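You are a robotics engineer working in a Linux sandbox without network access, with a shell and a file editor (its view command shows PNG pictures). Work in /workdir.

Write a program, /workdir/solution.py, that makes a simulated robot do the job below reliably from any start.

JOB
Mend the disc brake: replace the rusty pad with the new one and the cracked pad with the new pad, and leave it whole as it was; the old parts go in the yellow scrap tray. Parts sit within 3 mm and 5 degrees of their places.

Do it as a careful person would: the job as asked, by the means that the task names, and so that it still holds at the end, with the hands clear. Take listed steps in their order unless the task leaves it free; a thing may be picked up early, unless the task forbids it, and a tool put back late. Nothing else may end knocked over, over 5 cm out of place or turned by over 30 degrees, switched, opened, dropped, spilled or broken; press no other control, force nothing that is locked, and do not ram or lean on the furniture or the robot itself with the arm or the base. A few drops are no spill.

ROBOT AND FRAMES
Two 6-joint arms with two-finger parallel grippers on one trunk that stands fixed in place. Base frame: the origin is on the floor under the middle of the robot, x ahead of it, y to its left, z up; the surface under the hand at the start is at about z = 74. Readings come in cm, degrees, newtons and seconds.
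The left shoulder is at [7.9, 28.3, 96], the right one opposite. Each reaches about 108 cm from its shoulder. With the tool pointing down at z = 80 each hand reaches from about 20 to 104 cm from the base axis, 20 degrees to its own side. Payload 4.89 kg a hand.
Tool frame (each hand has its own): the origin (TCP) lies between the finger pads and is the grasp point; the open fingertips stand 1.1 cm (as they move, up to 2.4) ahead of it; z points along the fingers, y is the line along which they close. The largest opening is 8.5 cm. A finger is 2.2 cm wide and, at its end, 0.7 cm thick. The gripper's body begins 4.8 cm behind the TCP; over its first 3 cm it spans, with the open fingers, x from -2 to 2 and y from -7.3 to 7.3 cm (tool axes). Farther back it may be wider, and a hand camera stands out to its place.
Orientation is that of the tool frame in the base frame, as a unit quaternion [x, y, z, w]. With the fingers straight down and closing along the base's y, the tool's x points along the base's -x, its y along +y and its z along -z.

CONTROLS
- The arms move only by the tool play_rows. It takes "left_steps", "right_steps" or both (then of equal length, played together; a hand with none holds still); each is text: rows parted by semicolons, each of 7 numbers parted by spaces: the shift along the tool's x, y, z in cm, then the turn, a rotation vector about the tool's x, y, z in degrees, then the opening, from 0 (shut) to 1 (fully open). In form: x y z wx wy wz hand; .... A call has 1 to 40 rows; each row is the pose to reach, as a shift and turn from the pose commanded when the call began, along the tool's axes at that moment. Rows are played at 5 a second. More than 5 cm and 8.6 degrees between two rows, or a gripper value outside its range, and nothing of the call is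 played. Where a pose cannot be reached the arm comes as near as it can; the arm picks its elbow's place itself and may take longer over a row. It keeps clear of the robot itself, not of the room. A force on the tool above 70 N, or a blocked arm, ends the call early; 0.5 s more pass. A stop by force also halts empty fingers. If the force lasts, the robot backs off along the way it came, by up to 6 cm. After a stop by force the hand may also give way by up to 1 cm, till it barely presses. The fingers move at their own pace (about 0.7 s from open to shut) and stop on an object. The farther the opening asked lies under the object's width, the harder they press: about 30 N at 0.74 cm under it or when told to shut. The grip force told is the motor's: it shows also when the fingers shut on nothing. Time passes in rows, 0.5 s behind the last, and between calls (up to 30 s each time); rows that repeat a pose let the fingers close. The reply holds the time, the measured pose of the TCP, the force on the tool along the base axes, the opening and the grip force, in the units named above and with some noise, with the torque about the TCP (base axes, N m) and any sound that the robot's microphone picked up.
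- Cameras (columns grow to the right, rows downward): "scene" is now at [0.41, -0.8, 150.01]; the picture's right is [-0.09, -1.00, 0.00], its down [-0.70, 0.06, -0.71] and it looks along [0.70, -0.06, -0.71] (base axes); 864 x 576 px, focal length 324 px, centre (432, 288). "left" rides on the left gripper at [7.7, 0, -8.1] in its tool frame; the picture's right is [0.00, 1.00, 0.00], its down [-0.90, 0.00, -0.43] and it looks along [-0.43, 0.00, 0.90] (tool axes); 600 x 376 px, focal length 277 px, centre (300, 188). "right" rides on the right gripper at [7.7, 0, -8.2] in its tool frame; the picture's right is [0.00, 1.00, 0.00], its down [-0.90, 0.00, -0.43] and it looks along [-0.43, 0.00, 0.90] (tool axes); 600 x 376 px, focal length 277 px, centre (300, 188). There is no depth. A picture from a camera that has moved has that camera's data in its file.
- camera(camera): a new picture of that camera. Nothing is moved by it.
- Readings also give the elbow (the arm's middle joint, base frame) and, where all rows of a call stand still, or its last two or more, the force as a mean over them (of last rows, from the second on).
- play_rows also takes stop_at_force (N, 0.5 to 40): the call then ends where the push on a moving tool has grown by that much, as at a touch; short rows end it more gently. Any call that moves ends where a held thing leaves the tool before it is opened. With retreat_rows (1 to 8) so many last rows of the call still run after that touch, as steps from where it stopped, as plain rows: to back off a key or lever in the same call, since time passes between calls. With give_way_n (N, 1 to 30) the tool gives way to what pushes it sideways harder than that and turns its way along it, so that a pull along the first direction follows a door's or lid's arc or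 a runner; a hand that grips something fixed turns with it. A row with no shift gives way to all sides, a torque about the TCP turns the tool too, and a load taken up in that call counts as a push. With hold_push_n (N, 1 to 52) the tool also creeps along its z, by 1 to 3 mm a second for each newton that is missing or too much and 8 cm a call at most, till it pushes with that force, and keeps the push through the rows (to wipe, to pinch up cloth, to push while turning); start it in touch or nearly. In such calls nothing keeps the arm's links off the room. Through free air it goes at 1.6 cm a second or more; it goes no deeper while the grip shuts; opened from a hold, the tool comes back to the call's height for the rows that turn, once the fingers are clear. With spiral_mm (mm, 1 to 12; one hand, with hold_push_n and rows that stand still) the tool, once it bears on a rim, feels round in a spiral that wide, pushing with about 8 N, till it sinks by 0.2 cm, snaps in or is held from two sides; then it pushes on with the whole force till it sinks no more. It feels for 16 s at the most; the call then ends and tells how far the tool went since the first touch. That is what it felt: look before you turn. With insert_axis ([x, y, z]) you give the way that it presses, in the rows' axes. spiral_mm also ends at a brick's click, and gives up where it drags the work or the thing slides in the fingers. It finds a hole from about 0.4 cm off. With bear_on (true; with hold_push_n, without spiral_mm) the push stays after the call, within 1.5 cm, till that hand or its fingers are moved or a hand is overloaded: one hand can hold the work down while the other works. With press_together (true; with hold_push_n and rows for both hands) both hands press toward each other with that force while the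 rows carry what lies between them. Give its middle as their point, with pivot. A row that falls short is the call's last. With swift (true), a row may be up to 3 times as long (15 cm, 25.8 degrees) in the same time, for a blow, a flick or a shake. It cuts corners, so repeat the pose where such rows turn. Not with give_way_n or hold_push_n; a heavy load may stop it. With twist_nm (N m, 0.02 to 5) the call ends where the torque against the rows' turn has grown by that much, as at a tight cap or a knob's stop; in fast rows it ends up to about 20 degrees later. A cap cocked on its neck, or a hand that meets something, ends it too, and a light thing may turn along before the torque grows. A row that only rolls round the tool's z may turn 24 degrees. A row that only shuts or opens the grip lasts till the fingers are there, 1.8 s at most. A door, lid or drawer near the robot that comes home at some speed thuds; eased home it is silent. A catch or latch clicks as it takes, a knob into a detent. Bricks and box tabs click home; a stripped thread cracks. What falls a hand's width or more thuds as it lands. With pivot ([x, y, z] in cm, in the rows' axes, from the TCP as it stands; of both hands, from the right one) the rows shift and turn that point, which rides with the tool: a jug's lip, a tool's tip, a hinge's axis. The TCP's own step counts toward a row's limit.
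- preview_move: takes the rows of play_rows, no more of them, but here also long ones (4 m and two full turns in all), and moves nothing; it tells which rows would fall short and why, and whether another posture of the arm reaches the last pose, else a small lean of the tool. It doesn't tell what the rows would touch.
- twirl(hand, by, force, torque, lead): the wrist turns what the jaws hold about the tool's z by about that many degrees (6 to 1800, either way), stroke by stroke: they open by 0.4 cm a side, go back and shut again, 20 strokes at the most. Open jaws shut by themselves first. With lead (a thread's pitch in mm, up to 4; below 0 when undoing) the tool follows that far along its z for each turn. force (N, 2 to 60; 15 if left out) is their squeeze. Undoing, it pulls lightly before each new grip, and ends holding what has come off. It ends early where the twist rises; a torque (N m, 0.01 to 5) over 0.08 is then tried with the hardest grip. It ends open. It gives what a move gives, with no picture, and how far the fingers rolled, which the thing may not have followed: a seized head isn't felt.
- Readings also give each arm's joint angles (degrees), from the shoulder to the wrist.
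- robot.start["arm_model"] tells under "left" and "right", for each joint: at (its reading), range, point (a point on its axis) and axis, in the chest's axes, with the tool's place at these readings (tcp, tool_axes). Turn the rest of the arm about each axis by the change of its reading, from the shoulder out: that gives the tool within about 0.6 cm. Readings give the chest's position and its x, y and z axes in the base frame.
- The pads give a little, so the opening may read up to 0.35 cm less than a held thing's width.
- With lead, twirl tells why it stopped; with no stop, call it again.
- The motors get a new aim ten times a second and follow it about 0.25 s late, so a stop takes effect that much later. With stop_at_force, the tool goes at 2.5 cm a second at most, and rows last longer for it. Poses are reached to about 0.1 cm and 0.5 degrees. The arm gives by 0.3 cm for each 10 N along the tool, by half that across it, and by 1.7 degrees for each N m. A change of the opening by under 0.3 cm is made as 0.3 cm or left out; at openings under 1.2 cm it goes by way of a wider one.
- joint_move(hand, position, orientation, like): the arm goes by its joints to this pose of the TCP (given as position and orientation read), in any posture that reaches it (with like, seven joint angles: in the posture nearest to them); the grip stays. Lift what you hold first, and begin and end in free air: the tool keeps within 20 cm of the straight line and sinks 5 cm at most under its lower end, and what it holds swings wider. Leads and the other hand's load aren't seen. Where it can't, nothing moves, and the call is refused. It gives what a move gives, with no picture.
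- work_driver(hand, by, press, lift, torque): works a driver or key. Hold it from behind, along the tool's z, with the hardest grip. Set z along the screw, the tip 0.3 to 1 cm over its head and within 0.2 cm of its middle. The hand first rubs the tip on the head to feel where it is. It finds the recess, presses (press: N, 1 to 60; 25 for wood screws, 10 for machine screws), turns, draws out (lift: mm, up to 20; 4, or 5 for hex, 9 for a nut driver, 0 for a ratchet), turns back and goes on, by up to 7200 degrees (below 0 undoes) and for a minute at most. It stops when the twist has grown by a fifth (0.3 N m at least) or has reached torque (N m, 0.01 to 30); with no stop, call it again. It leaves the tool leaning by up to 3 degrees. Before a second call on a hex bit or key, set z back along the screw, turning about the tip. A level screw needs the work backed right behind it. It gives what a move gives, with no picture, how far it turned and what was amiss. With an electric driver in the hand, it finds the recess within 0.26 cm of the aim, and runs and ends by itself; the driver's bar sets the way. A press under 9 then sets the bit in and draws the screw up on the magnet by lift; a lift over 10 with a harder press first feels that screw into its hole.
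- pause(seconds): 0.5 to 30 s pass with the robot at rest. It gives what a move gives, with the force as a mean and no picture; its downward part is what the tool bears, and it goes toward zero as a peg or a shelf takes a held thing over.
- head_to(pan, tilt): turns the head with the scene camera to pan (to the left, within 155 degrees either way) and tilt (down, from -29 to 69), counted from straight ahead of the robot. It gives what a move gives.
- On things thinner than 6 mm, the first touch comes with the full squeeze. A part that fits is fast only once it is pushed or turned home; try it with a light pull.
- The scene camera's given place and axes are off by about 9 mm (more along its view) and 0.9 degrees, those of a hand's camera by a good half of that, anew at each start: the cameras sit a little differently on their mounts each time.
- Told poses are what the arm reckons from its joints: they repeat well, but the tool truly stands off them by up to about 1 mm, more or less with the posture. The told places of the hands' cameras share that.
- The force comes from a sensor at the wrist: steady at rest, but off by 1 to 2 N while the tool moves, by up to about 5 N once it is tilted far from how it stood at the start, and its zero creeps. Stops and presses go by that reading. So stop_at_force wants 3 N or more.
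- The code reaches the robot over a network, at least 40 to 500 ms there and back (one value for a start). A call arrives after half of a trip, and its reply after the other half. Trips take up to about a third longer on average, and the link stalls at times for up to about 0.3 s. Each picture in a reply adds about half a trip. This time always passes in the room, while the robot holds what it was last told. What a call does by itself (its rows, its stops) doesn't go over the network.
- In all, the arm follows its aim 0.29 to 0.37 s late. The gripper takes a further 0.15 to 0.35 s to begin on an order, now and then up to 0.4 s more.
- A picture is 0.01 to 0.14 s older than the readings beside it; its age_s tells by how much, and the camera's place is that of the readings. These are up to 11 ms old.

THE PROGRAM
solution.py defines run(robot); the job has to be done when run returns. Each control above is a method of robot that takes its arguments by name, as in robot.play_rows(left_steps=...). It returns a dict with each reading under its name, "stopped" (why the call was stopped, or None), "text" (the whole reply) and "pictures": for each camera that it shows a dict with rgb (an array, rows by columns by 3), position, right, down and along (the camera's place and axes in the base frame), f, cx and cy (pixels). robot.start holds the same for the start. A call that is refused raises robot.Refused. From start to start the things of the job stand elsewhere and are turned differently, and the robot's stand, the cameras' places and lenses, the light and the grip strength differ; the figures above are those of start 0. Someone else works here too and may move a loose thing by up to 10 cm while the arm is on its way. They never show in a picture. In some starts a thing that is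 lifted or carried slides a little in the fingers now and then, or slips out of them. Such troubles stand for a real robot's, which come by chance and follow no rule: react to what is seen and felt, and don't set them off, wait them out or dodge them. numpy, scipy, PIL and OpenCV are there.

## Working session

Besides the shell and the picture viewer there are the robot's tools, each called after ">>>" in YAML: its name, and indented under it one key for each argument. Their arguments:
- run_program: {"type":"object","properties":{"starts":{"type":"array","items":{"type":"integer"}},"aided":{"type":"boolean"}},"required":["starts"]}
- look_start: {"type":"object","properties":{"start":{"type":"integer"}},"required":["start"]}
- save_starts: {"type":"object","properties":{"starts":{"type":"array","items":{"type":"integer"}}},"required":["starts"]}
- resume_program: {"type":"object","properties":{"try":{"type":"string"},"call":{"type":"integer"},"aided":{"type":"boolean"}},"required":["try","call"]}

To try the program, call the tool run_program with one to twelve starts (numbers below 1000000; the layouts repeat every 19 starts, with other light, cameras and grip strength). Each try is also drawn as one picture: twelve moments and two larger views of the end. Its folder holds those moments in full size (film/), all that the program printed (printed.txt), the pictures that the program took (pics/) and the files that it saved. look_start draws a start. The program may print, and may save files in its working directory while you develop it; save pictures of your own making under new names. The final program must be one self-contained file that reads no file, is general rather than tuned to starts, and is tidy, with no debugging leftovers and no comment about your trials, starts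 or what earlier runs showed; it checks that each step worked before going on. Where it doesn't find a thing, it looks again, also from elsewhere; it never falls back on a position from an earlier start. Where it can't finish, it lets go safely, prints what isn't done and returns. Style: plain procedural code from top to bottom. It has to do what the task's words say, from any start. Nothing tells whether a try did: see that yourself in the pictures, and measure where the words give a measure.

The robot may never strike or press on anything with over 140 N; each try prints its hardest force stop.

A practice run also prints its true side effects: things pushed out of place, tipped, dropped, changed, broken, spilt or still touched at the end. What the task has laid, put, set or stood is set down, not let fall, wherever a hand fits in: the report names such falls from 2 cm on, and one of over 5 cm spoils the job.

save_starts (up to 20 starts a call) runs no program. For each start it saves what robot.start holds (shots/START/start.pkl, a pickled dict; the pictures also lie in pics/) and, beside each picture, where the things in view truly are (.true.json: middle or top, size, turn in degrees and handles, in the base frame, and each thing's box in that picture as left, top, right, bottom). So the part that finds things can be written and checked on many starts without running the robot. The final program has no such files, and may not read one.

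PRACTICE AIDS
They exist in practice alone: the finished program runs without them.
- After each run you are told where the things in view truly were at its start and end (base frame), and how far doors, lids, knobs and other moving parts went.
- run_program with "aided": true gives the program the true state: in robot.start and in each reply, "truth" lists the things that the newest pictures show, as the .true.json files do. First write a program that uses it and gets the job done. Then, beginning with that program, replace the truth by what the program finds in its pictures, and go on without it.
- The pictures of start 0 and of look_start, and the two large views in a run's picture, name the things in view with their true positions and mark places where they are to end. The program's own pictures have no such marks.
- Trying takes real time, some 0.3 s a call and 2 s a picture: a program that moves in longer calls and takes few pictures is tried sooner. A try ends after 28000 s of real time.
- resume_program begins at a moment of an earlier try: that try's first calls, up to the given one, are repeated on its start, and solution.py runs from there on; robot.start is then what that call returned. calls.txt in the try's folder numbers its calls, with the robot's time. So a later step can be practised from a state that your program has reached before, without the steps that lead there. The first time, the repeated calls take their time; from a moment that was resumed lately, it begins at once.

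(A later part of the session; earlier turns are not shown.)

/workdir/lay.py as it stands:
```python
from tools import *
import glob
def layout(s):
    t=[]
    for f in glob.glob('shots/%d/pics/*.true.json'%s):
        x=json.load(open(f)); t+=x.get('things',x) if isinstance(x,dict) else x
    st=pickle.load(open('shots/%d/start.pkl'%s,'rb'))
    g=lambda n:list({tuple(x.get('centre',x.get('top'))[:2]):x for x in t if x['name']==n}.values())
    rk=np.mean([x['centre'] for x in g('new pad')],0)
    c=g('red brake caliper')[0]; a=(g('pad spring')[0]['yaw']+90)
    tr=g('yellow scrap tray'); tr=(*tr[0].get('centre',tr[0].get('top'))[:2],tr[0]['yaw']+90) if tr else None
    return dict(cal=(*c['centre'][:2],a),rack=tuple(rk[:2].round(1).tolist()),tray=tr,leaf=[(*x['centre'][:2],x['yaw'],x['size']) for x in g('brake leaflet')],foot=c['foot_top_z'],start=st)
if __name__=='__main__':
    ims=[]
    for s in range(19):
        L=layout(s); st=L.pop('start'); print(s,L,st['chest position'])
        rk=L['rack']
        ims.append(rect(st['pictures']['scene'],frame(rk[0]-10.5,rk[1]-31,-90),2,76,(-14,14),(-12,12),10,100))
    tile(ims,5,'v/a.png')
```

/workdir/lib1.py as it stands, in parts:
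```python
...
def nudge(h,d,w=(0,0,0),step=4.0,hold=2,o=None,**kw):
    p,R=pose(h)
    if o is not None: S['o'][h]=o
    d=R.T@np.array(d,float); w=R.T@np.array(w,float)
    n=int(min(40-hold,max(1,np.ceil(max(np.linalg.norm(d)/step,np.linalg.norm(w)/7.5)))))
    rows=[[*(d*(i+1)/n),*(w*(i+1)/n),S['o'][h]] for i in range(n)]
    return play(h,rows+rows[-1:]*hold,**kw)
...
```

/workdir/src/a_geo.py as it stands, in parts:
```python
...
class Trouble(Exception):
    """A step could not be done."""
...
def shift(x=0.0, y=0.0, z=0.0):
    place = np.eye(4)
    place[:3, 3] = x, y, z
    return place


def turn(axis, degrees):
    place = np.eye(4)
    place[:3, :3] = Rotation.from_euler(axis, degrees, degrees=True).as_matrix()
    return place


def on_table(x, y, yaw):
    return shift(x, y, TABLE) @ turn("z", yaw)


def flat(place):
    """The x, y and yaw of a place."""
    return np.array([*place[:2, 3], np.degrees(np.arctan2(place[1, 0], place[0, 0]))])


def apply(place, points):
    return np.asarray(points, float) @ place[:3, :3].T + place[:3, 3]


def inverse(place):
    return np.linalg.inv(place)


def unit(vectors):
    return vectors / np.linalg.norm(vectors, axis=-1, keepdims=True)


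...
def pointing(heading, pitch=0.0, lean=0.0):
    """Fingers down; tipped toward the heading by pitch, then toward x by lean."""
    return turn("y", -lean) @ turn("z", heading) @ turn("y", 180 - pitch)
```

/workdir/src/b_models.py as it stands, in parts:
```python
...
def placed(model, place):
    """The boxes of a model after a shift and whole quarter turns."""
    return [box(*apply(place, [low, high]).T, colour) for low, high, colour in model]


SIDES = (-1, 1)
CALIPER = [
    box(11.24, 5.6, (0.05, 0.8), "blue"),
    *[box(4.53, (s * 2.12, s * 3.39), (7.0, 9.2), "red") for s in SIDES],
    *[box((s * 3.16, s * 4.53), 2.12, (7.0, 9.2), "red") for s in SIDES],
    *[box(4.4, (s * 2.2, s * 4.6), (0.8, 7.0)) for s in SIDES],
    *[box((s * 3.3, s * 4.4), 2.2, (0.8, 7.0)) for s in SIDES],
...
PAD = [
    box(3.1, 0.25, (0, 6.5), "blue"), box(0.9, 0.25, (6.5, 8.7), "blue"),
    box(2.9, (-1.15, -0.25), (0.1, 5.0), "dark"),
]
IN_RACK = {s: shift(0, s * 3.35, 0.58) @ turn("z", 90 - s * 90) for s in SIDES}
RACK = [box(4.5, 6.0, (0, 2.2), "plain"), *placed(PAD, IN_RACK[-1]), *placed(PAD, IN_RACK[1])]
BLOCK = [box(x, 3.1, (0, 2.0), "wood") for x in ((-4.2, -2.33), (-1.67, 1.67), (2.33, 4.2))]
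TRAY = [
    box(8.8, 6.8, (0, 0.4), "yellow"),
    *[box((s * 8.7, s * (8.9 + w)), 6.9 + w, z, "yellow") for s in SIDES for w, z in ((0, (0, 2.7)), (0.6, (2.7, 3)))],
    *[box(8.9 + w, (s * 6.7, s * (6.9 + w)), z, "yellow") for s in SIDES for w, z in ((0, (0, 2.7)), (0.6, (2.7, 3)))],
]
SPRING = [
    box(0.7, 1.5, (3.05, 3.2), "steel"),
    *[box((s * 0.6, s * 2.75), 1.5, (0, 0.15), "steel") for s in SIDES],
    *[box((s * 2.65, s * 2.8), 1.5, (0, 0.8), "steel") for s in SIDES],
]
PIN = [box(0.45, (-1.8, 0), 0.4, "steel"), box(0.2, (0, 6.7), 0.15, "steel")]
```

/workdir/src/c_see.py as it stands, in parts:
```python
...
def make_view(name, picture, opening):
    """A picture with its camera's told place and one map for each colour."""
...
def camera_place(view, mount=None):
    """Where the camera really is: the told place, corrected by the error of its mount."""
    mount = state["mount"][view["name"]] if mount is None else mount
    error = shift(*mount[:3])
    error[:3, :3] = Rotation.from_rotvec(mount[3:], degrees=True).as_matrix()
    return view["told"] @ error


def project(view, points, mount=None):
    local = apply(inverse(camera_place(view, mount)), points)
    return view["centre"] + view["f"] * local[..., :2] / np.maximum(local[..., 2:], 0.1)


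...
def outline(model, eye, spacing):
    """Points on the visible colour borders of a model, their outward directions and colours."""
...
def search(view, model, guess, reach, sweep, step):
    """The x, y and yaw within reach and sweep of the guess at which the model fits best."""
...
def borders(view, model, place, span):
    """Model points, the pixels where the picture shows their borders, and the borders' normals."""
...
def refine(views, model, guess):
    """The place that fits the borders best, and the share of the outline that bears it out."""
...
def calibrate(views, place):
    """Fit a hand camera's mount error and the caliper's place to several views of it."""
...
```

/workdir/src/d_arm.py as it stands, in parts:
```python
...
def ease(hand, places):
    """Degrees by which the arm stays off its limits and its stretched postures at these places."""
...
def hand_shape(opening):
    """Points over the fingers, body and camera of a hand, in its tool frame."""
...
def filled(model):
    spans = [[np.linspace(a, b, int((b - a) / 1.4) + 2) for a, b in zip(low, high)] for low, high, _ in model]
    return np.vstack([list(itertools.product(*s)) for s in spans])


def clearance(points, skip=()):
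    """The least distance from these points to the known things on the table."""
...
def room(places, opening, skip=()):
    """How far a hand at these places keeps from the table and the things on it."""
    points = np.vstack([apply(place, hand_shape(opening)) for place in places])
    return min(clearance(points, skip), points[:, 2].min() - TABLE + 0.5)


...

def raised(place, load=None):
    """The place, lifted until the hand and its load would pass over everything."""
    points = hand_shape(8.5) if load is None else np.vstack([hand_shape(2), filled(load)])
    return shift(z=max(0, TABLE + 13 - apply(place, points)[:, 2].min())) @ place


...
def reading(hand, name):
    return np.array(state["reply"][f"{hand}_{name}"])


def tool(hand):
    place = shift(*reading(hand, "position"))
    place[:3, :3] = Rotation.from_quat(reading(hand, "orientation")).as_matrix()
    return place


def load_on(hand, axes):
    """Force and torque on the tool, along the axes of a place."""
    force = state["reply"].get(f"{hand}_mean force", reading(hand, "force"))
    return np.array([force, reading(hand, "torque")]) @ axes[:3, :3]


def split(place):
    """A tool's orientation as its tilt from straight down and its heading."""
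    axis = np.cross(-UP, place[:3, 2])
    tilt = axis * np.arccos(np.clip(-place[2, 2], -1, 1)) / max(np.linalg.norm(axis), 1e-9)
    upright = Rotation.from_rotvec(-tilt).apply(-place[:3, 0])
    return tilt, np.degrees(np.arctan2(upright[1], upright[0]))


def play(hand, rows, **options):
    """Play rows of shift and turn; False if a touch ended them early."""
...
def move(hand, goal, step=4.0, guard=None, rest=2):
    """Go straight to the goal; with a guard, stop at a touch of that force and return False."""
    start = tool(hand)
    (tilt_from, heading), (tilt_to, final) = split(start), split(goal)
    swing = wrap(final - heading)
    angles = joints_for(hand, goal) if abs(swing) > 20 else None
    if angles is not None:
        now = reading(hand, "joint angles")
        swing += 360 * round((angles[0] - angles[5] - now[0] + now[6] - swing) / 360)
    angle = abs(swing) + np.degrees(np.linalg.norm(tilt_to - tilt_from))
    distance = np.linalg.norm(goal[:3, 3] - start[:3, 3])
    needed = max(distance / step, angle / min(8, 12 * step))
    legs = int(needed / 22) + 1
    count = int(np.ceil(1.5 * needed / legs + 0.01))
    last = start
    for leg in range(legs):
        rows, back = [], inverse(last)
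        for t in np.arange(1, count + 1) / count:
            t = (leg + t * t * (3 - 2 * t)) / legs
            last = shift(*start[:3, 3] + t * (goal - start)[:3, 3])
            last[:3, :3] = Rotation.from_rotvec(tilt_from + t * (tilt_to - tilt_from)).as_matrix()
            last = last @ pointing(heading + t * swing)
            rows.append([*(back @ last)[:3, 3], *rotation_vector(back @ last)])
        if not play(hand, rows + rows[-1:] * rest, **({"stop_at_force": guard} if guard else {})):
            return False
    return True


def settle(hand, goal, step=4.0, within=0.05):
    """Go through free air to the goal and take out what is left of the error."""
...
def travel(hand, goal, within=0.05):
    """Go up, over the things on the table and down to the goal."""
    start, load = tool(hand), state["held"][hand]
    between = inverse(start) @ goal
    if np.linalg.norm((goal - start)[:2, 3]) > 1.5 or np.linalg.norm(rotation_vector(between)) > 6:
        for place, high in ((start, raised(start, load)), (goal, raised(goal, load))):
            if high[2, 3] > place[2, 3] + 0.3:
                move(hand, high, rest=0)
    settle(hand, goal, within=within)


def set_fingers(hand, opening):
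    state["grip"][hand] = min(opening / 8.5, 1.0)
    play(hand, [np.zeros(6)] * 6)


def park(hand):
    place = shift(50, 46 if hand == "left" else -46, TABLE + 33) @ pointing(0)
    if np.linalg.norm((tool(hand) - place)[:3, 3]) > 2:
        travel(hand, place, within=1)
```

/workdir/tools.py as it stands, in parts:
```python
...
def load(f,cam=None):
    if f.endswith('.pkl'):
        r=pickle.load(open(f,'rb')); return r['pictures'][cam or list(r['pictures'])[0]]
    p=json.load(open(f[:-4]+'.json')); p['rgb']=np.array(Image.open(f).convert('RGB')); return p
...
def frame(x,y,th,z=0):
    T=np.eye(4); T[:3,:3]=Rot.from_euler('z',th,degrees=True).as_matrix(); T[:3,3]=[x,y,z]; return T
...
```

View /workdir/v/a.png

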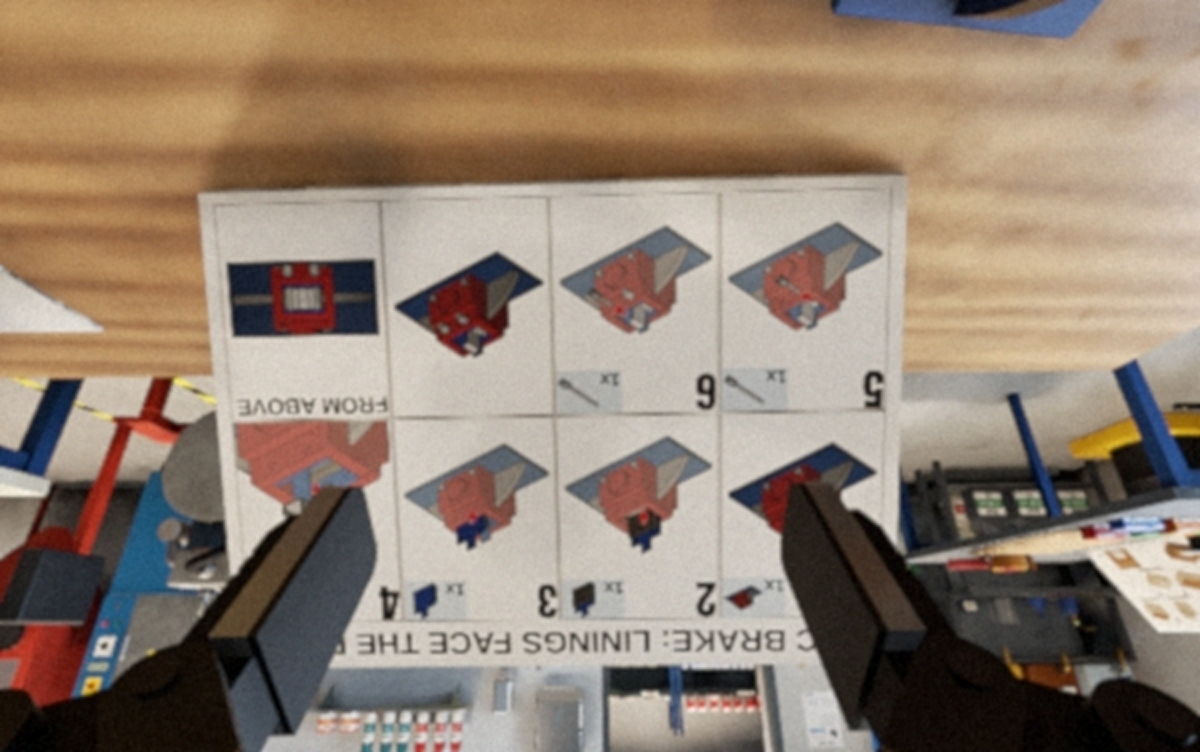

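```bash
cd /workdir && df -h . | tail -1 && python - <<'EOF'
import re
p='src/d_arm.py'; s=open(p).read()
s=s.replace('''def raised(place, load=None):
    """The place, lifted until the hand and its load would pass over everything."""
    points = hand_shape(8.5) if load is None else np.vstack([hand_shape(2), filled(load)])
    return shift(z=max(0, TABLE + 13 - apply(place, points)[:, 2].min())) @ place
''','''def load_shape(hand):
    """Points over the part that a hand holds, in its tool frame."""
    held = state["held"][hand]
    return apply(held["at"], filled(PARTS[held["kind"]]["model"])) if held else np.zeros((0, 3))


def raised(hand, place):
    """The place, lifted until the hand and its load would pass over everything."""
    points = np.vstack([hand_shape(8.5 * state["grip"][hand]), load_shape(hand)])
    return shift(z=max(0, TABLE + 13 - apply(place, points)[:, 2].min())) @ place
''')
s=s.replace('''    start, load = tool(hand), state["held"][hand]
''','''    start = tool(hand)
''').replace("((start, raised(start, load)), (goal, raised(goal, load)))","((start, raised(hand, start)), (goal, raised(hand, goal)))")
s=s.replace('''def set_fingers(hand, opening):
    state["grip"][hand] = min(opening / 8.5, 1.0)
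    play(hand, [np.zeros(6)] * 6)
''','''def nudge(hand, axes, offset, **options):
    """Move the tool by an offset along the axes of a place."""
    return move(hand, shift(*axes[:3, :3] @ offset) @ tool(hand), **options)


def set_fingers(hand, opening):
    if state["grip"][hand] != opening / 8.5:
        state["grip"][hand] = opening / 8.5
        play(hand, [np.zeros(6)] * 6)
''')
open(p,'w').write(s)
p='src/b_models.py'; s=open(p).read()
s=s.rstrip()+'''
PARTS = {
    "pin": {"model": PIN, "width": 1.2, "opening": 2.4},
    "spring": {"model": SPRING, "width": 1.4, "opening": 2.8},
    "pad": {"model": PAD, "width": 1.8, "opening": 3.2},
}
PAD_SEAT = {s: shift(0, s * 1.83, 2.8) @ turn("z", 90 - s * 90) for s in SIDES}
PIN_SEAT = {s: shift(s * 2.0, -3.4, 8.4) for s in SIDES}
SPRING_SEAT = shift(z=7.78)


'''
open(p,'w').write(s)
EOF
cat > src/e_find.py <<'EOF'
# ---------------------------------------------------------------- finding

SEARCH_STEP = {"caliper": 1.0, "tray": 1.0, "rack": 0.5, "block": 0.4, "spring": 0.3}
SEARCH_SWEEP = {"caliper": 60, "tray": 90, "rack": 20, "block": 10, "spring": 90}


def look(name):
    picture = state["robot"].camera(camera=name)["pictures"][name]
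    view = make_view(name, picture, reading(name, "opening") if name in HANDS else 0)
    if state["held"].get(name):
        pixels = project(view, apply(tool(name), load_shape(name)))
        cv2.fillConvexPoly(view["clear"], cv2.convexHull(pixels.astype(np.int32)), 0)
    return view


def scan(name, near, reach, view=None):
    """Find a thing with the head camera; turn the head and look wider where it doesn't show."""
    for attempt, pan in enumerate((None, 0, 14, -14)):
        if attempt:
            bearing = np.degrees(np.arctan2(near[1], near[0]))
            state["reply"] = state["robot"].head_to(pan=bearing + pan, tilt=42)
        if attempt or view is None:
            view = look("scene")
        pose, score = search(view, state["models"][name], (*near, 0), reach + 5 * attempt,
                             SEARCH_SWEEP[name], 1.3 * SEARCH_STEP[name])
        if score > 0.3:
            state["places"][name] = on_table(*pose)
            return
    raise Trouble(f"the {name} is not to be seen")


def sight(view, name):
    """Update a thing's place from a hand camera's view; False if the view doesn't show it."""
    model, last, step = state["models"][name], flat(state["places"][name]), SEARCH_STEP[name]
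    guesses = [search(view, model, last, 0.8, 2, 0.25)[0], search(view, model, last, 11, 25, step)[0]]
    place, share = max((refine([view], model, guess) for guess in guesses), key=lambda fit: fit[1])
    if share > 0.3:
        state["places"][name] = place
    return share > 0.3


def viewpoint(hand, name, distance, swing=0, pitch=0, side=0):
    """A pose from which the hand's camera sees a thing clear of the fingers."""
    top = max(high[2] for _, high, colour in state["models"][name] if colour)
    target = apply(state["places"][name], (0, 0, 0.8 * top))
    bearing = np.degrees(np.arctan2(*(target - state["arms"][hand]["point"][0])[1::-1]))
    back = shift(0.24 * distance - 7.7, side, 8.1 - 0.97 * distance)
    poses = (raised(hand, shift(*target) @ turn("z", bearing) @ pointing(swing, pitch, lean) @ back)
             for lean in (0, 10, 20, 30, 40, 50))
    return choose(((pose, hand, [pose], 1) for pose in poses), f"look at the {name}")


def locate(hand, name):
    """Find a thing afresh with a hand's camera, from several sides if need be."""
    for attempt, swing in enumerate((0, 45, -45, 0)):
        if attempt == 2:
            park(hand)
            scan(name, state["places"][name][:2, 3], 15)
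        travel(hand, viewpoint(hand, name, 24 + 2 * attempt, swing), within=1)
        if sight(look(hand), name):
            return
    raise Trouble(f"the {name} is not to be seen")


def hover(hand, name, pose):
    """Bring the hand to a pose in a thing's own axes; give the thing's place as seen from there."""
    for _ in range(4):
        before = state["places"][name]
        travel(hand, before @ pose, within=0.3)
        if not sight(look(hand), name):
            locate(hand, name)
        elif (abs(flat(inverse(before) @ state["places"][name])) < (1.2, 1.2, 5)).all():
            return state["places"][name]
    raise Trouble(f"the {name} can't be made out from close by")


def calibrate_hand(hand):
    """Look at the caliper from several sides, to learn how the hand's camera sits on its mount."""
    for _ in range(3):
        locate(hand, "caliper")
        views = []
        for stand in ((26, 0, 0, 0), (15, 0, -5, 0), (21, 75, 0, 9), (16, 75, 20, -4), (21, -75, 0, -9), (16, -75, 20, 4)):
            try:
                travel(hand, viewpoint(hand, "caliper", *stand), within=1)
                views.append(look(hand))
            except Trouble:
                continue
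        if len(views) > 2:
            place, share = calibrate(views, state["places"]["caliper"])
            if share > 0.35:
                state["places"]["caliper"] = place
                return
        state["mount"][hand] = np.zeros(6)
    raise Trouble(f"the {hand} camera's views of the caliper don't agree")


def survey():
    """Find the brake and, around it, the rack, the pin block and the tray."""
    for hand in HANDS:
        park(hand)
    view = look("scene")
    scan("caliper", (80, 0), 36, view)
    for name, offset, reach in (("rack", (0, 18), 18), ("block", (-6, -14), 16), ("tray", (0, -28), 26)):
        scan(name, state["places"]["caliper"][:2, 3] + offset, reach, view)
    for hand, others in (("left", ["rack"]), ("right", ["tray", "block"])):
        calibrate_hand(hand)
        for name in others:
            locate(hand, name)
        park(hand)


EOF
cat > src/f_skills.py <<'EOF'
# ---------------------------------------------------------------- handling

GIVE = 0.014


def other(hand):
    return HANDS[hand == "left"]


def pin_grip(lean):
    return shift(y=-1.4) @ pointing(90, 30, lean) @ shift(z=-1.75)


def tab_grip(heading, pitch):
    """The fingers on the two edges of a pad's tab, their tips just clear of its shoulders."""
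    ahead = (0.95 - 1.1 * np.sin(np.radians(pitch))) / np.cos(np.radians(pitch))
    return shift(z=7.7) @ pointing(heading, pitch) @ shift(z=ahead - 2.35)


def hump_grip(heading, pitch):
    return shift(z=2.72) @ pointing(heading, pitch) @ shift(z=-1.35)


def grasp(hand, thing, seat, grip, kind, lead):
    """Take a part that lies at its seat in a thing, coming in from the lead; give the unloaded force reading."""
    pose, part = seat @ grip, PARTS[kind]
    for _ in range(3):
        set_fingers(hand, part["opening"])
        place = hover(hand, thing, shift(*lead) @ pose)
        settle(hand, place @ shift(*3 * unit(np.array(lead, float))) @ pose)
        if move(hand, place @ pose, step=0.5, guard=6, rest=4):
            zero = load_on(hand, np.eye(4))
            set_fingers(hand, 0)
            if abs(reading(hand, "opening") - part["width"]) < 0.25:
                state["held"][hand] = {"kind": kind, "at": inverse(grip)}
                return zero
            set_fingers(hand, part["opening"])
        move(hand, place @ shift(*lead) @ pose, step=1)
    raise Trouble(f"the {kind} can't be gripped")


def felt(hand, axes, zero):
    """Force and torque on the tool beyond an earlier reading, along the axes of a place."""
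    return load_on(hand, axes) - zero @ axes[:3, :3]


def lift_out(hand, zero, height):
    """Give way to what pushes the gripped part sideways, then draw it straight up."""
    nudge(hand, np.eye(4), GIVE * felt(hand, np.eye(4), zero)[0] * (1, 1, 0), step=0.3)
    if not nudge(hand, np.eye(4), height * UP, step=0.5, guard=14):
        raise Trouble(f"the {state['held'][hand]['kind']} is stuck")


def release(hand, back=4.0):
    """Open the fingers and draw them off along their length."""
    opening = PARTS[state["held"][hand]["kind"]]["opening"]
    state["held"][hand] = None
    set_fingers(hand, opening)
    nudge(hand, tool(hand), (0, 0, -back), step=1, rest=0)


def lower(hand, goal, spare=1.2):
    """Lower the held part until it bears; give how far above the goal that was."""
    settle(hand, shift(z=spare) @ goal)
    move(hand, shift(z=-0.8) @ goal, step=0.15, guard=3, rest=0)
    return tool(hand)[2, 3] - goal[2, 3]


def enter(hand, seat, offset, axis, step):
    """Feel the held part into an opening whose rim it would meet at this offset from its seat."""
    offset, grip = np.array(offset, float), inverse(state["held"][hand]["at"])
    for _ in range(12):
        settle(hand, seat @ shift(*offset + 0.5 * UP) @ grip, within=0.04)
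        zero = load_on(hand, np.eye(4))
        move(hand, seat @ shift(*offset - 0.35 * UP) @ grip, step=0.15, rest=5)
        force, torque = felt(hand, seat, zero)
        if force[2] < 2.5:
            return offset, zero
        torque = 100 * torque + np.cross(grip[:3, 3], force)
        contact = np.array([-torque[1], torque[0]]) / force[2]
        offset[axis] -= step * np.sign(contact[axis])
    raise Trouble(f"the {state['held'][hand]['kind']} doesn't go in")


def steady():
    """Press the caliper onto the table with the left hand, so that the pins can be worked."""
    if state["steadied"]:
        return
    poses = (shift(-3.6, 0.8, 9.25) @ pointing(-90, pitch, lean) @ shift(-1.1, 0, -2.4)
             for lean in (15, 25, 35) for pitch in (20, 32))
    pose = choose(((pose, "left", [state["places"]["caliper"] @ pose], 1) for pose in poses), "steady the caliper")
    set_fingers("left", 0)
    for _ in range(3):
        goal = hover("left", "caliper", shift(z=8) @ pose) @ pose
        settle("left", shift(z=3) @ goal)
        if not move("left", shift(z=-0.8) @ goal, step=0.4, guard=5, rest=0) and tool("left")[2, 3] < goal[2, 3] + 0.8:
            state["steadied"] = True
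            play("left", [np.zeros(6)] * 10, hold_push_n=42, bear_on=True, insert_axis=list(-goal[2, :3]))
            return
    raise Trouble("the caliper can't be steadied")


def let_caliper_go():
    if state["steadied"]:
        state["steadied"] = False
        nudge("left", np.eye(4), 4 * UP, step=0.5, rest=0)
    park("left")


# ---------------------------------------------------------------- the pins

PIN_LEAD = (0, -9, 1)


def pin_lean(side):
    """How far the right hand leans so as to reach along a pin's whole stroke."""
    seat = state["places"]["caliper"] @ PIN_SEAT[side]
    strokes = {lean: [seat @ shift(y=y) @ pin_grip(lean) for y in (0, -4.5, -9)] for lean in (20, 28, 36)}
    return choose(((lean, "right", stroke, room(stroke, 2.4, ["caliper"])) for lean, stroke in strokes.items()), "work the pin")


def groove(side):
    """A seat for a pin in the block and the grip for it, with the head on the side that has room."""
    seats = [turn("z", yaw) @ shift(side * np.cos(np.radians(yaw)) * 2.0, -3.4, 1.9) for yaw in (0, 180)]
    choices = [(seat, pin_grip(lean * seat[0, 0])) for seat in seats for lean in (20, 10, 30)]
    poses = [state["places"]["block"] @ seat @ grip for seat, grip in choices]
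    return choose(((choice, "right", [pose, shift(z=9) @ pose], room([pose], 2.4, ["block"]) + 0.3)
                   for choice, pose in zip(choices, poses)), "lay the pin down")


def follow(axes, advance, zero, **options):
    """Move the pin along its hole by a short step, giving way to the side forces."""
    force = felt("right", axes, zero)[0]
    return nudge("right", axes, (GIVE * force[0], advance, GIVE * force[2]), step=0.25, rest=3, **options)


def pull_pin(side):
    steady()
    lean = pin_lean(side)
    zero = grasp("right", "caliper", PIN_SEAT[side], pin_grip(lean), "pin", PIN_LEAD)
    seat = state["places"]["caliper"] @ PIN_SEAT[side]
    for _ in range(30):
        offset = (inverse(seat) @ tool("right") @ state["held"]["right"]["at"])[:3, 3]
        if offset[1] < -8.2:
            return
        if offset[1] > -4.5:
            state["hole"][side] = offset * (1, 0, 1)
        follow(seat, -0.15 if offset[1] > -0.1 else -0.5 if offset[1] > -5 else -1.2, zero)
    raise Trouble("the pin doesn't come out")


def lay_pin(side):
    seat, grip = state["grooves"][side] = groove(side)
    if seat[0, 0] < 0:
        let_caliper_go()
    goal = hover("right", "block", shift(z=9) @ seat @ grip) @ seat @ grip
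    above = lower("right", goal)
    if abs(above) > 0.6:
        raise Trouble("the pin misses its groove")
    release("right")


def take_pin(side):
    seat, grip = state["grooves"][side]
    if seat[0, 0] < 0:
        let_caliper_go()
    else:
        steady()
    lift_out("right", grasp("right", "block", seat, grip, "pin", (0, 0, 9)), 1.5)


def push_pin(side):
    """Feed the held pin through the caliper, both pads and over the spring."""
    if not state["steadied"]:
        park("right")
        steady()
    grip = pin_grip(pin_lean(side))
    seat = hover("right", "caliper", shift(*PIN_LEAD) @ PIN_SEAT[side] @ grip) @ PIN_SEAT[side] @ shift(*state["hole"][side])
    to_go = lambda: -(inverse(seat) @ tool("right") @ inverse(grip))[1, 3]
    for x, z in [(0, 0), (0, 0.25), (0, -0.25), (0.25, 0), (-0.25, 0), (0, 0.5), (0, -0.5)]:
        settle("right", seat @ shift(x, -7.5, z) @ grip)
        zero = load_on("right", np.eye(4))
        for _ in range(40):
            follow(seat, min(0.4, to_go()), zero)
            push = -felt("right", seat, zero)[0, 1]
            if to_go() < 0.15 or push > (8 if to_go() > 4.6 else 34):
                break
        if to_go() < 3.6:
            return
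        move("right", seat @ shift(x, -7.5, z) @ grip, step=0.4)
    raise Trouble("the pin doesn't find its hole")


def press_pin(side):
    """Push the pin home with the shut fingertips, and check how deep it sits."""
    seat = state["places"]["caliper"] @ PIN_SEAT[side] @ shift(*state["hole"][side])
    pose = shift(y=-1.8) @ pointing(90, 30, pin_lean(side)) @ shift(1.1, 0, -2.4)
    state["held"]["right"] = None
    set_fingers("right", PARTS["pin"]["opening"])
    nudge("right", seat, (0, -3.2, 0), step=1)
    set_fingers("right", 0)
    settle("right", seat @ shift(y=min(-1.0, (inverse(seat) @ tool("right") @ inverse(pose))[1, 3])) @ pose)
    move("right", seat @ shift(y=0.8) @ pose, step=0.2, guard=26, rest=2)
    out = -(inverse(seat) @ tool("right") @ inverse(pose))[1, 3]
    nudge("right", seat, (0, -4, 0), step=1, rest=0)
    if out > 0.3:
        raise Trouble("the pin doesn't go home")


# ---------------------------------------------------------------- the spring

def spring_ways(hand):
    for pitch, heading in itertools.product((0, 8, 15), (-90, 90) if hand == "left" else (90, -90)):
        yield hump_grip(heading, pitch)


def plan_spring():
    """The hand, the grip and a free spot on the table for the spring."""
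    def options():
        seat = state["places"]["caliper"] @ SPRING_SEAT
        for hand in HANDS:
            for grip in spring_ways(hand):
                if ease(hand, [seat @ grip]) > 6:
                    for x, y in itertools.product((-13, -16), (0, 6, -6)):
                        spot = state["places"]["rack"] @ shift(x, y)
                        gap = min(clearance(apply(spot, filled(SPRING))), room([spot @ grip], 2.8) + 2) - 2
                        yield (hand, grip, spot), hand, [seat @ grip, shift(z=7) @ seat @ grip, spot @ grip], gap
    return choose(options(), "take the spring out")


def remove_spring():
    hand, grip, spot = plan_spring()
    park(other(hand))
    lift_out(hand, grasp(hand, "caliper", SPRING_SEAT, grip, "spring", (0, 0, 7)), 4.5)
    travel(hand, shift(z=3) @ spot @ grip, within=0.3)
    if abs(lower(hand, spot @ grip)) > 0.6:
        raise Trouble("the spring's spot on the table isn't free")
    state["places"]["spring"] = spot
    release(hand)
    return hand, grip


def refit_spring(hand, grip):
    park(other(hand))
    lift_out(hand, grasp(hand, "spring", np.eye(4), grip, "spring", (0, 0, 5)), 1)
    del state["places"]["spring"]
    seat = hover(hand, "caliper", shift(z=8) @ SPRING_SEAT @ grip) @ SPRING_SEAT
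    offset, _ = enter(hand, seat, (0, 0, 3.7), 1, 0.1)
    move(hand, seat @ shift(*offset[:2], -0.4) @ grip, step=0.2, guard=4, rest=0)
    if (inverse(seat) @ tool(hand) @ inverse(grip))[2, 3] > 0.3:
        raise Trouble("the spring doesn't go down to its seat")
    release(hand, 5)


# ---------------------------------------------------------------- the pads

def laid_in_tray(quarter, spot, heading, tilt):
    """A pad that leans on its lower edge in the tray, falling toward the heading of its grip."""
    edge = shift(y=-0.25) if heading > 0 else shift(y=-1.15) @ turn("z", 180)
    return turn("z", 90 * quarter) @ shift(spot * (3.3 if quarter % 2 else 3.9), -4.4, 0.4) @ turn("x", -tilt) @ edge


def plan_scrap(side):
    """The hand, the grip and the way to lay an old pad in the tray."""
    def options():
        seat, tray = state["places"]["caliper"] @ PAD_SEAT[side], state["places"]["tray"]
        for quarters, hand, pitch, heading in itertools.product(((0, 2), (1, 3)), HANDS[::-1], (25, 15, 35, 45), (90, -90)):
            grip = tab_grip(heading, pitch)
            taken = [seat @ grip, shift(z=10) @ seat @ grip]
            for quarter in quarters if ease(hand, taken) > 6 else ():
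                way = (quarter, side * (1 if quarter < 2 else -1), heading)
                laid = [tray @ shift(z=z) @ laid_in_tray(*way, tilt) @ grip for z, tilt in ((0, 30), (0, 72), (13, 30))]
                yield (hand, grip, way), hand, taken + laid, min(room(laid, 3.2), room(taken, 3.2, ["caliper"]))
    return choose(options(), "take the old pad to the tray")


def scrap_pad(side):
    hand, grip, way = plan_scrap(side)
    park(other(hand))
    lift_out(hand, grasp(hand, "caliper", PAD_SEAT[side], grip, "pad", (0, 0, 7)), 7.5)
    tray = hover(hand, "tray", shift(z=13) @ laid_in_tray(*way, 30) @ grip)
    above = lower(hand, tray @ laid_in_tray(*way, 30) @ grip, spare=2)
    for tilt in (44, 58, 72):
        if not move(hand, tray @ shift(z=max(above, 0)) @ laid_in_tray(*way, tilt) @ grip, step=0.5, guard=8, rest=0):
            break
    release(hand)


def plan_new_pad(side):
    """The hand, the grip and the slot of the rack for the pad of one side."""
    def options():
        seat = state["places"]["caliper"] @ PAD_SEAT[side]
        for slot in sorted(state["stock"], key=lambda slot: slot != side):
            for hand, pitch, heading in itertools.product(HANDS, (15, 25, 35, 45), (-90 * side, 90 * side)):
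                grip = tab_grip(heading, pitch)
                taken, fitted = state["places"]["rack"] @ IN_RACK[slot] @ grip, seat @ grip
                poses = [taken, fitted, shift(z=12) @ taken, shift(z=11) @ fitted]
                yield (hand, grip, slot), hand, poses, min(room([taken], 3.2, ["rack"]), room([fitted], 3.2, ["caliper"]))
    return choose(options(), "bring the new pad to the caliper")


def fit_pad(side):
    hand, grip, slot = plan_new_pad(side)
    park(other(hand))
    lift_out(hand, grasp(hand, "rack", IN_RACK[slot], grip, "pad", (0, 0, 7)), 3)
    state["stock"].remove(slot)
    state["models"]["rack"] = RACK[:1] + [part for s in state["stock"] for part in placed(PAD, IN_RACK[s])]
    seat = hover(hand, "caliper", shift(z=10.5) @ PAD_SEAT[side] @ grip) @ PAD_SEAT[side]
    offset, zero = enter(hand, seat, (0, -0.3, 6.45), 0, 0.07)
    x = offset[0]
    for y, z in ((-0.3, 5.6), (0.15, 5.6), (0.15, 4.5), (0.05, 3.5), (0.04, 2), (0.04, -0.3)):
        if not move(hand, seat @ shift(x, y, z) @ grip, step=0.2, guard=6, rest=3):
            break
        x += GIVE * felt(hand, seat, zero)[0, 0]
    if (inverse(seat) @ tool(hand) @ inverse(grip))[2, 3] > 0.3:
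        raise Trouble("the new pad doesn't go down to its seat")
    release(hand)


EOF
cat > src/g_run.py <<'EOF'
# ---------------------------------------------------------------- the job

def begin(robot):
    state.clear()
    state.update(robot=robot, reply=robot.start, places={}, arms={}, hole={}, grooves={}, stock=list(SIDES), steadied=False,
                 grip=dict.fromkeys(HANDS, 1.0), held=dict.fromkeys(HANDS),
                 mount={name: np.zeros(6) for name in (*HANDS, "scene")},
                 models={"caliper": CALIPER, "rack": RACK, "block": BLOCK, "tray": TRAY, "spring": SPRING})
    chest = shift(*robot.start["chest position"])
    chest[:3, :3] = np.transpose(robot.start["chest axes"])
    for hand in HANDS:
        model = {key: np.array(value) for key, value in robot.start["arm_model"][hand].items()}
        real = np.linalg.norm(model["axis"], axis=1) > 0.5
        end = shift(*model["tcp"])
        end[:3, :3] = model["tool_axes"].T
        state["arms"][hand] = {"at": model["at"][real], "range": model["range"][real], "tool": chest @ end,
                               "point": apply(chest, model["point"][real]), "axis": unit(model["axis"][real] @ chest[:3, :3].T)}


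def run(robot):
    begin(robot)
    survey()
    for side in SIDES:
        pull_pin(side)
        lay_pin(side)
    park("right")
    let_caliper_go()
    spring = remove_spring()
    for side in (1, -1):
        scrap_pad(side)
        fit_pad(side)
    refit_spring(*spring)
    for hand in HANDS:
        park(hand)
    for side in (1, -1):
        take_pin(side)
        push_pin(side)
        press_pin(side)
    park("right")
    let_caliper_go()
EOF
cat > dev.py <<'EOF'
import pickle, glob, time, json, types
from PIL import Image
from tools import tile
import lay
for f in sorted(glob.glob('/workdir/src/*.py')): exec(compile(open(f).read(),f,'exec'))
np.set_printoptions(suppress=True,linewidth=200,precision=2)
def reset():
    state['mount']={n:np.zeros(6) for n in ('left','right','scene')}
reset()
def lv(f,cam=None):
    r=pickle.load(open(f,'rb')); cam=cam or list(r['pictures'])[0]
    o=r.get('readings',r).get(cam+'_opening',8.5)
    v=make_view(cam,r['pictures'][cam],o); v['raw']=r['pictures'][cam]['rgb']; v['truth']=r.get('truth'); return v
def draw(v,model,place,s=2,span=1.5,crop=None):
    im=cv2.resize(v['raw'],None,fx=s,fy=s,interpolation=cv2.INTER_CUBIC)
    P,O,C=outline(model,apply(inverse(place),camera_place(v)[:3,3]),.3)
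    pp=project(v,apply(place,P))
    for q in pp: cv2.circle(im,(int((q[0]*s-.5)*16),int((q[1]*s-.5)*16)),10,(255,0,255),-1,cv2.LINE_AA,4)
    f=borders(v,model,place,span)
    for q in f[1]: cv2.circle(im,(int((q[0]*s-.5)*16),int((q[1]*s-.5)*16)),12,(0,255,0),-1,cv2.LINE_AA,4)
    if crop:
        c=((pp.min(0)+pp.max(0))/2*s).astype(int); c=np.clip(c,crop,np.array(im.shape[1::-1])-crop); im=im[c[1]-crop:c[1]+crop,c[0]-crop:c[0]+crop]
    return im
def setup(s):
    L=lay.layout(s); begin(types.SimpleNamespace(start=L['start'])); rk=L['rack']
    state['places'].update(caliper=on_table(*L['cal']),rack=on_table(*rk,0),block=on_table(rk[0]-10.5,rk[1]-31,0),tray=on_table(*L['tray']))
    return L
EOF
cat > t5.py <<'EOF'
from dev import *
import sys
_choose=choose
last={}
def choose(options,what):
    seen=[]
    def tap():
        for o in options: seen.append(o); yield o
    c=_choose(tap(),what)
    o=[o for o in seen if o[0] is c][0]; last['m']='(e%d g%.1f n%d)'%(ease(o[1],o[2]),o[3],len(seen)); return c
def hp(g):
    z=g[:3,2]; return '%+d/%d'%(round(split(g)[1]),round(np.degrees(np.arccos(-z[2]))))
for s in range(19):
    setup(s); t=time.time(); o=str(s)
    def T(f,fmt):
        try: r=f(); return ' '+fmt(r)+last['m']
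        except Trouble as e: return ' FAIL:'+str(e)[34:]
    for h in HANDS:
        n=0
        for stand in ((26, 0, 0, 0), (15, 0, -5, 0), (21, 75, 0, 9), (16, 75, 20, -4), (21, -75, 0, -9), (16, -75, 20, 4)):
            try: viewpoint(h,'caliper',*stand); n+=1
            except Trouble: pass
        o+=' v%d'%n
    o+=T(lambda:pin_lean(1),lambda r:'pin%d'%r)
    o+=T(lambda:groove(1),lambda r:'gr%d'%r[0][0,0])
    o+=T(plan_spring,lambda r:'spr '+r[0][0]+hp(r[1]))
    for side in (1,-1):
        o+=T(lambda:plan_scrap(side),lambda r:'old '+r[0][0]+hp(r[1])+'q%d'%r[2][0])
    for side in (1,-1):
        o+=T(lambda:plan_new_pad(side),lambda r:'new '+r[0][0]+hp(r[1])+'s%d'%r[2]); state['stock']=[-1]
    print(o,'%.1fs'%(time.time()-t))
EOF
python t5.py
```

```text
/dev/vda        252G  2.1G   80G   3% /Traceback (most recent call last):
  File "/workdir/t5.py", line 24, in <module>
    o+=T(lambda:pin_lean(1),lambda r:'pin%d'%r)
       ~^^^^^^^^^^^^^^^^^^^^^^^^^^^^^^^^^^^^^^^
  File "/workdir/t5.py", line 16, in T
    try: r=f(); return ' '+fmt(r)+last['m']
                                  ~~~~^^^^^
KeyError: 'm'
```

```bash
cd /workdir && sed -i 's/^def hp(g):/import dev; dev.choose=choose\ndef hp(g):/' t5.py && python t5.py
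```

```text
0 v6 v6 pin20(e68 g5.6 n1) gr1(e62 g1.0 n1) spr l-90/0(e61 g2.2 n1) old r+90/25q0(e34 g1.2 n1) old r-90/25q0(e44 g2.0 n1) new l-90/15s1(e62 g7.0 n1) new l+90/15s-1(e61 g3.6 n1) 0.3s
1 v6 v6 pin20(e43 g3.8 n1) gr1(e62 g0.7 n1) spr l-90/0(e46 g2.2 n1) old l+90/15q1(e20 g0.4 n20) FAIL:to take the old pad to the tray new l-90/15s1(e60 g7.3 n1) new l+90/15s-1(e53 g5.2 n1) 1.5s
2 v6 v6 pin20(e67 g4.7 n1) gr1(e62 g1.0 n1) spr l-90/0(e47 g1.7 n1) old r+90/25q1(e26 g0.4 n44) old r-90/25q0(e40 g2.0 n1) new l-90/15s1(e40 g7.4 n1) new l+90/15s-1(e41 g4.4 n1) 1.6s
3 v6 v6 pin20(e57 g5.7 n1) gr1(e57 g1.0 n1) spr l-90/0(e39 g2.2 n1) old r+90/25q0(e43 g1.2 n1) old r+90/25q0(e38 g1.2 n1) new l-90/15s1(e53 g7.4 n1) new l+90/15s-1(e46 g7.4 n1) 0.2s
4 v6 v6 pin20(e59 g6.0 n1) gr1(e61 g0.2 n6) spr l-90/0(e35 g2.2 n1) old r+90/25q0(e37 g1.2 n1) old r-90/25q0(e41 g2.0 n1) new l-90/15s1(e49 g7.4 n1) new l+90/15s-1(e43 g7.8 n1) 0.3s
5 v6 v6 pin20(e54 g7.2 n1) gr-1(e54 g0.8 n4) spr l-90/8(e37 g2.0 n13) old r+90/35q0(e28 g1.6 n7) old r-90/35q0(e26 g2.1 n40) new l-90/15s1(e48 g7.2 n1) new l+90/15s-1(e37 g7.8 n1) 1.6s
6 v6 v6 pin20(e67 g4.7 n1) gr1(e62 g1.0 n1) spr l-90/0(e43 g2.2 n1) old r+90/25q2(e27 g1.2 n44) old r-90/25q0(e33 g2.0 n1) new l-90/15s1(e37 g7.2 n1) new l+90/15s-1(e38 g5.8 n1) 1.5s
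7 v6 v6 pin20(e54 g4.9 n1) gr1(e64 g0.8 n1) spr l-90/0(e44 g2.2 n1) old l+90/15q1(e22 g0.4 n40) old r-90/35q0(e30 g2.1 n1) new l-90/15s1(e44 g7.5 n1) new l+90/15s-1(e43 g6.8 n1) 1.7s
8 v6 v6 pin20(e77 g4.7 n1) gr1(e57 g1.0 n1) spr r+90/0(e43 g2.2 n1) old r+90/25q2(e44 g1.2 n2) old r-90/25q0(e46 g2.0 n1) new r+90/35s1(e34 g5.7 n14) new r-90/25s-1(e37 g3.0 n12) 0.7s
9 v6 v6 pin20(e63 g4.7 n1) gr1(e64 g1.0 n1) spr l-90/0(e41 g2.2 n1) old r+90/35q0(e41 g1.6 n3) old r-90/25q0(e40 g2.0 n1) new l+90/15s1(e45 g6.6 n2) new l-90/15s-1(e45 g2.9 n2) 0.4s
10 v6 v6 pin20(e67 g5.3 n1) gr1(e62 g1.0 n1) spr l-90/0(e59 g2.2 n1) old r+90/25q2(e42 g1.2 n2) old r-90/25q2(e43 g2.0 n2) new l-90/15s1(e61 g7.2 n1) new l+90/15s-1(e60 g6.2 n1) 0.3s
11 v6 v6 pin20(e54 g6.2 n1) gr1(e60 g1.0 n1) spr l-90/0(e30 g2.2 n1) old r+90/45q0(e23 g1.9 n24) old r-90/45q0(e24 g2.4 n28) new l-90/15s1(e48 g7.1 n1) new l+90/15s-1(e40 g7.1 n1) 2.0s
12 v6 v6 pin20(e61 g7.1 n1) gr1(e57 g1.0 n1) spr l-90/8(e28 g2.0 n13) old r+90/25q2(e43 g1.2 n2) old r-90/25q2(e43 g2.0 n2) new l-90/15s1(e32 g7.5 n1) new l+90/25s-1(e35 g4.7 n3) 0.5s
13 v6 v6 pin20(e64 g5.9 n1) gr1(e64 g0.9 n1) spr l-90/0(e60 g2.2 n1) old r+90/25q2(e42 g1.2 n2) old r-90/25q0(e47 g2.0 n1) new l-90/15s1(e65 g7.8 n1) new l+90/15s-1(e62 g7.8 n1) 0.3s
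14 v6 v6 pin20(e64 g4.7 n1) gr1(e60 g1.0 n1) spr l-90/0(e45 g2.2 n1) old r+90/25q2(e34 g1.2 n2) old r-90/25q0(e42 g2.0 n1) new l-90/15s1(e32 g7.8 n1) new l+90/25s-1(e32 g5.8 n3) 0.3s
15 v6 v6 pin20(e48 g7.2 n1) gr1(e62 g0.9 n1) spr l-90/0(e29 g2.2 n1) old r+90/45q0(e16 g1.9 n20) old r-90/45q0(e25 g2.4 n24) new l-90/15s1(e40 g7.2 n1) new l+90/15s-1(e34 g6.6 n1) 1.8s
16 v6 v6 pin20(e61 g4.7 n1) gr1(e64 g0.8 n1) spr l-90/0(e61 g2.2 n1) old r+90/35q0(e32 g1.6 n3) old r-90/25q0(e29 g2.0 n1) new l-90/15s1(e52 g7.4 n1) new l+90/15s-1(e51 g4.2 n1) 0.4s
17 v6 v6 pin20(e60 g7.1 n1) gr1(e60 g1.0 n1) spr l-90/8(e31 g2.0 n13) old r+90/35q0(e30 g1.6 n3) old r-90/25q0(e28 g2.0 n1) new l-90/15s1(e35 g7.2 n1) new l+90/15s-1(e29 g7.8 n1) 0.5s
18 v6 v6 pin20(e60 g7.1 n1) gr1(e60 g1.0 n1) spr l-90/0(e44 g2.2 n1) old r+90/35q2(e30 g1.6 n4) old r-90/35q2(e36 g2.1 n6) new l-90/15s1(e53 g6.7 n1) new l+90/15s-1(e49 g3.3 n1) 0.5s
```

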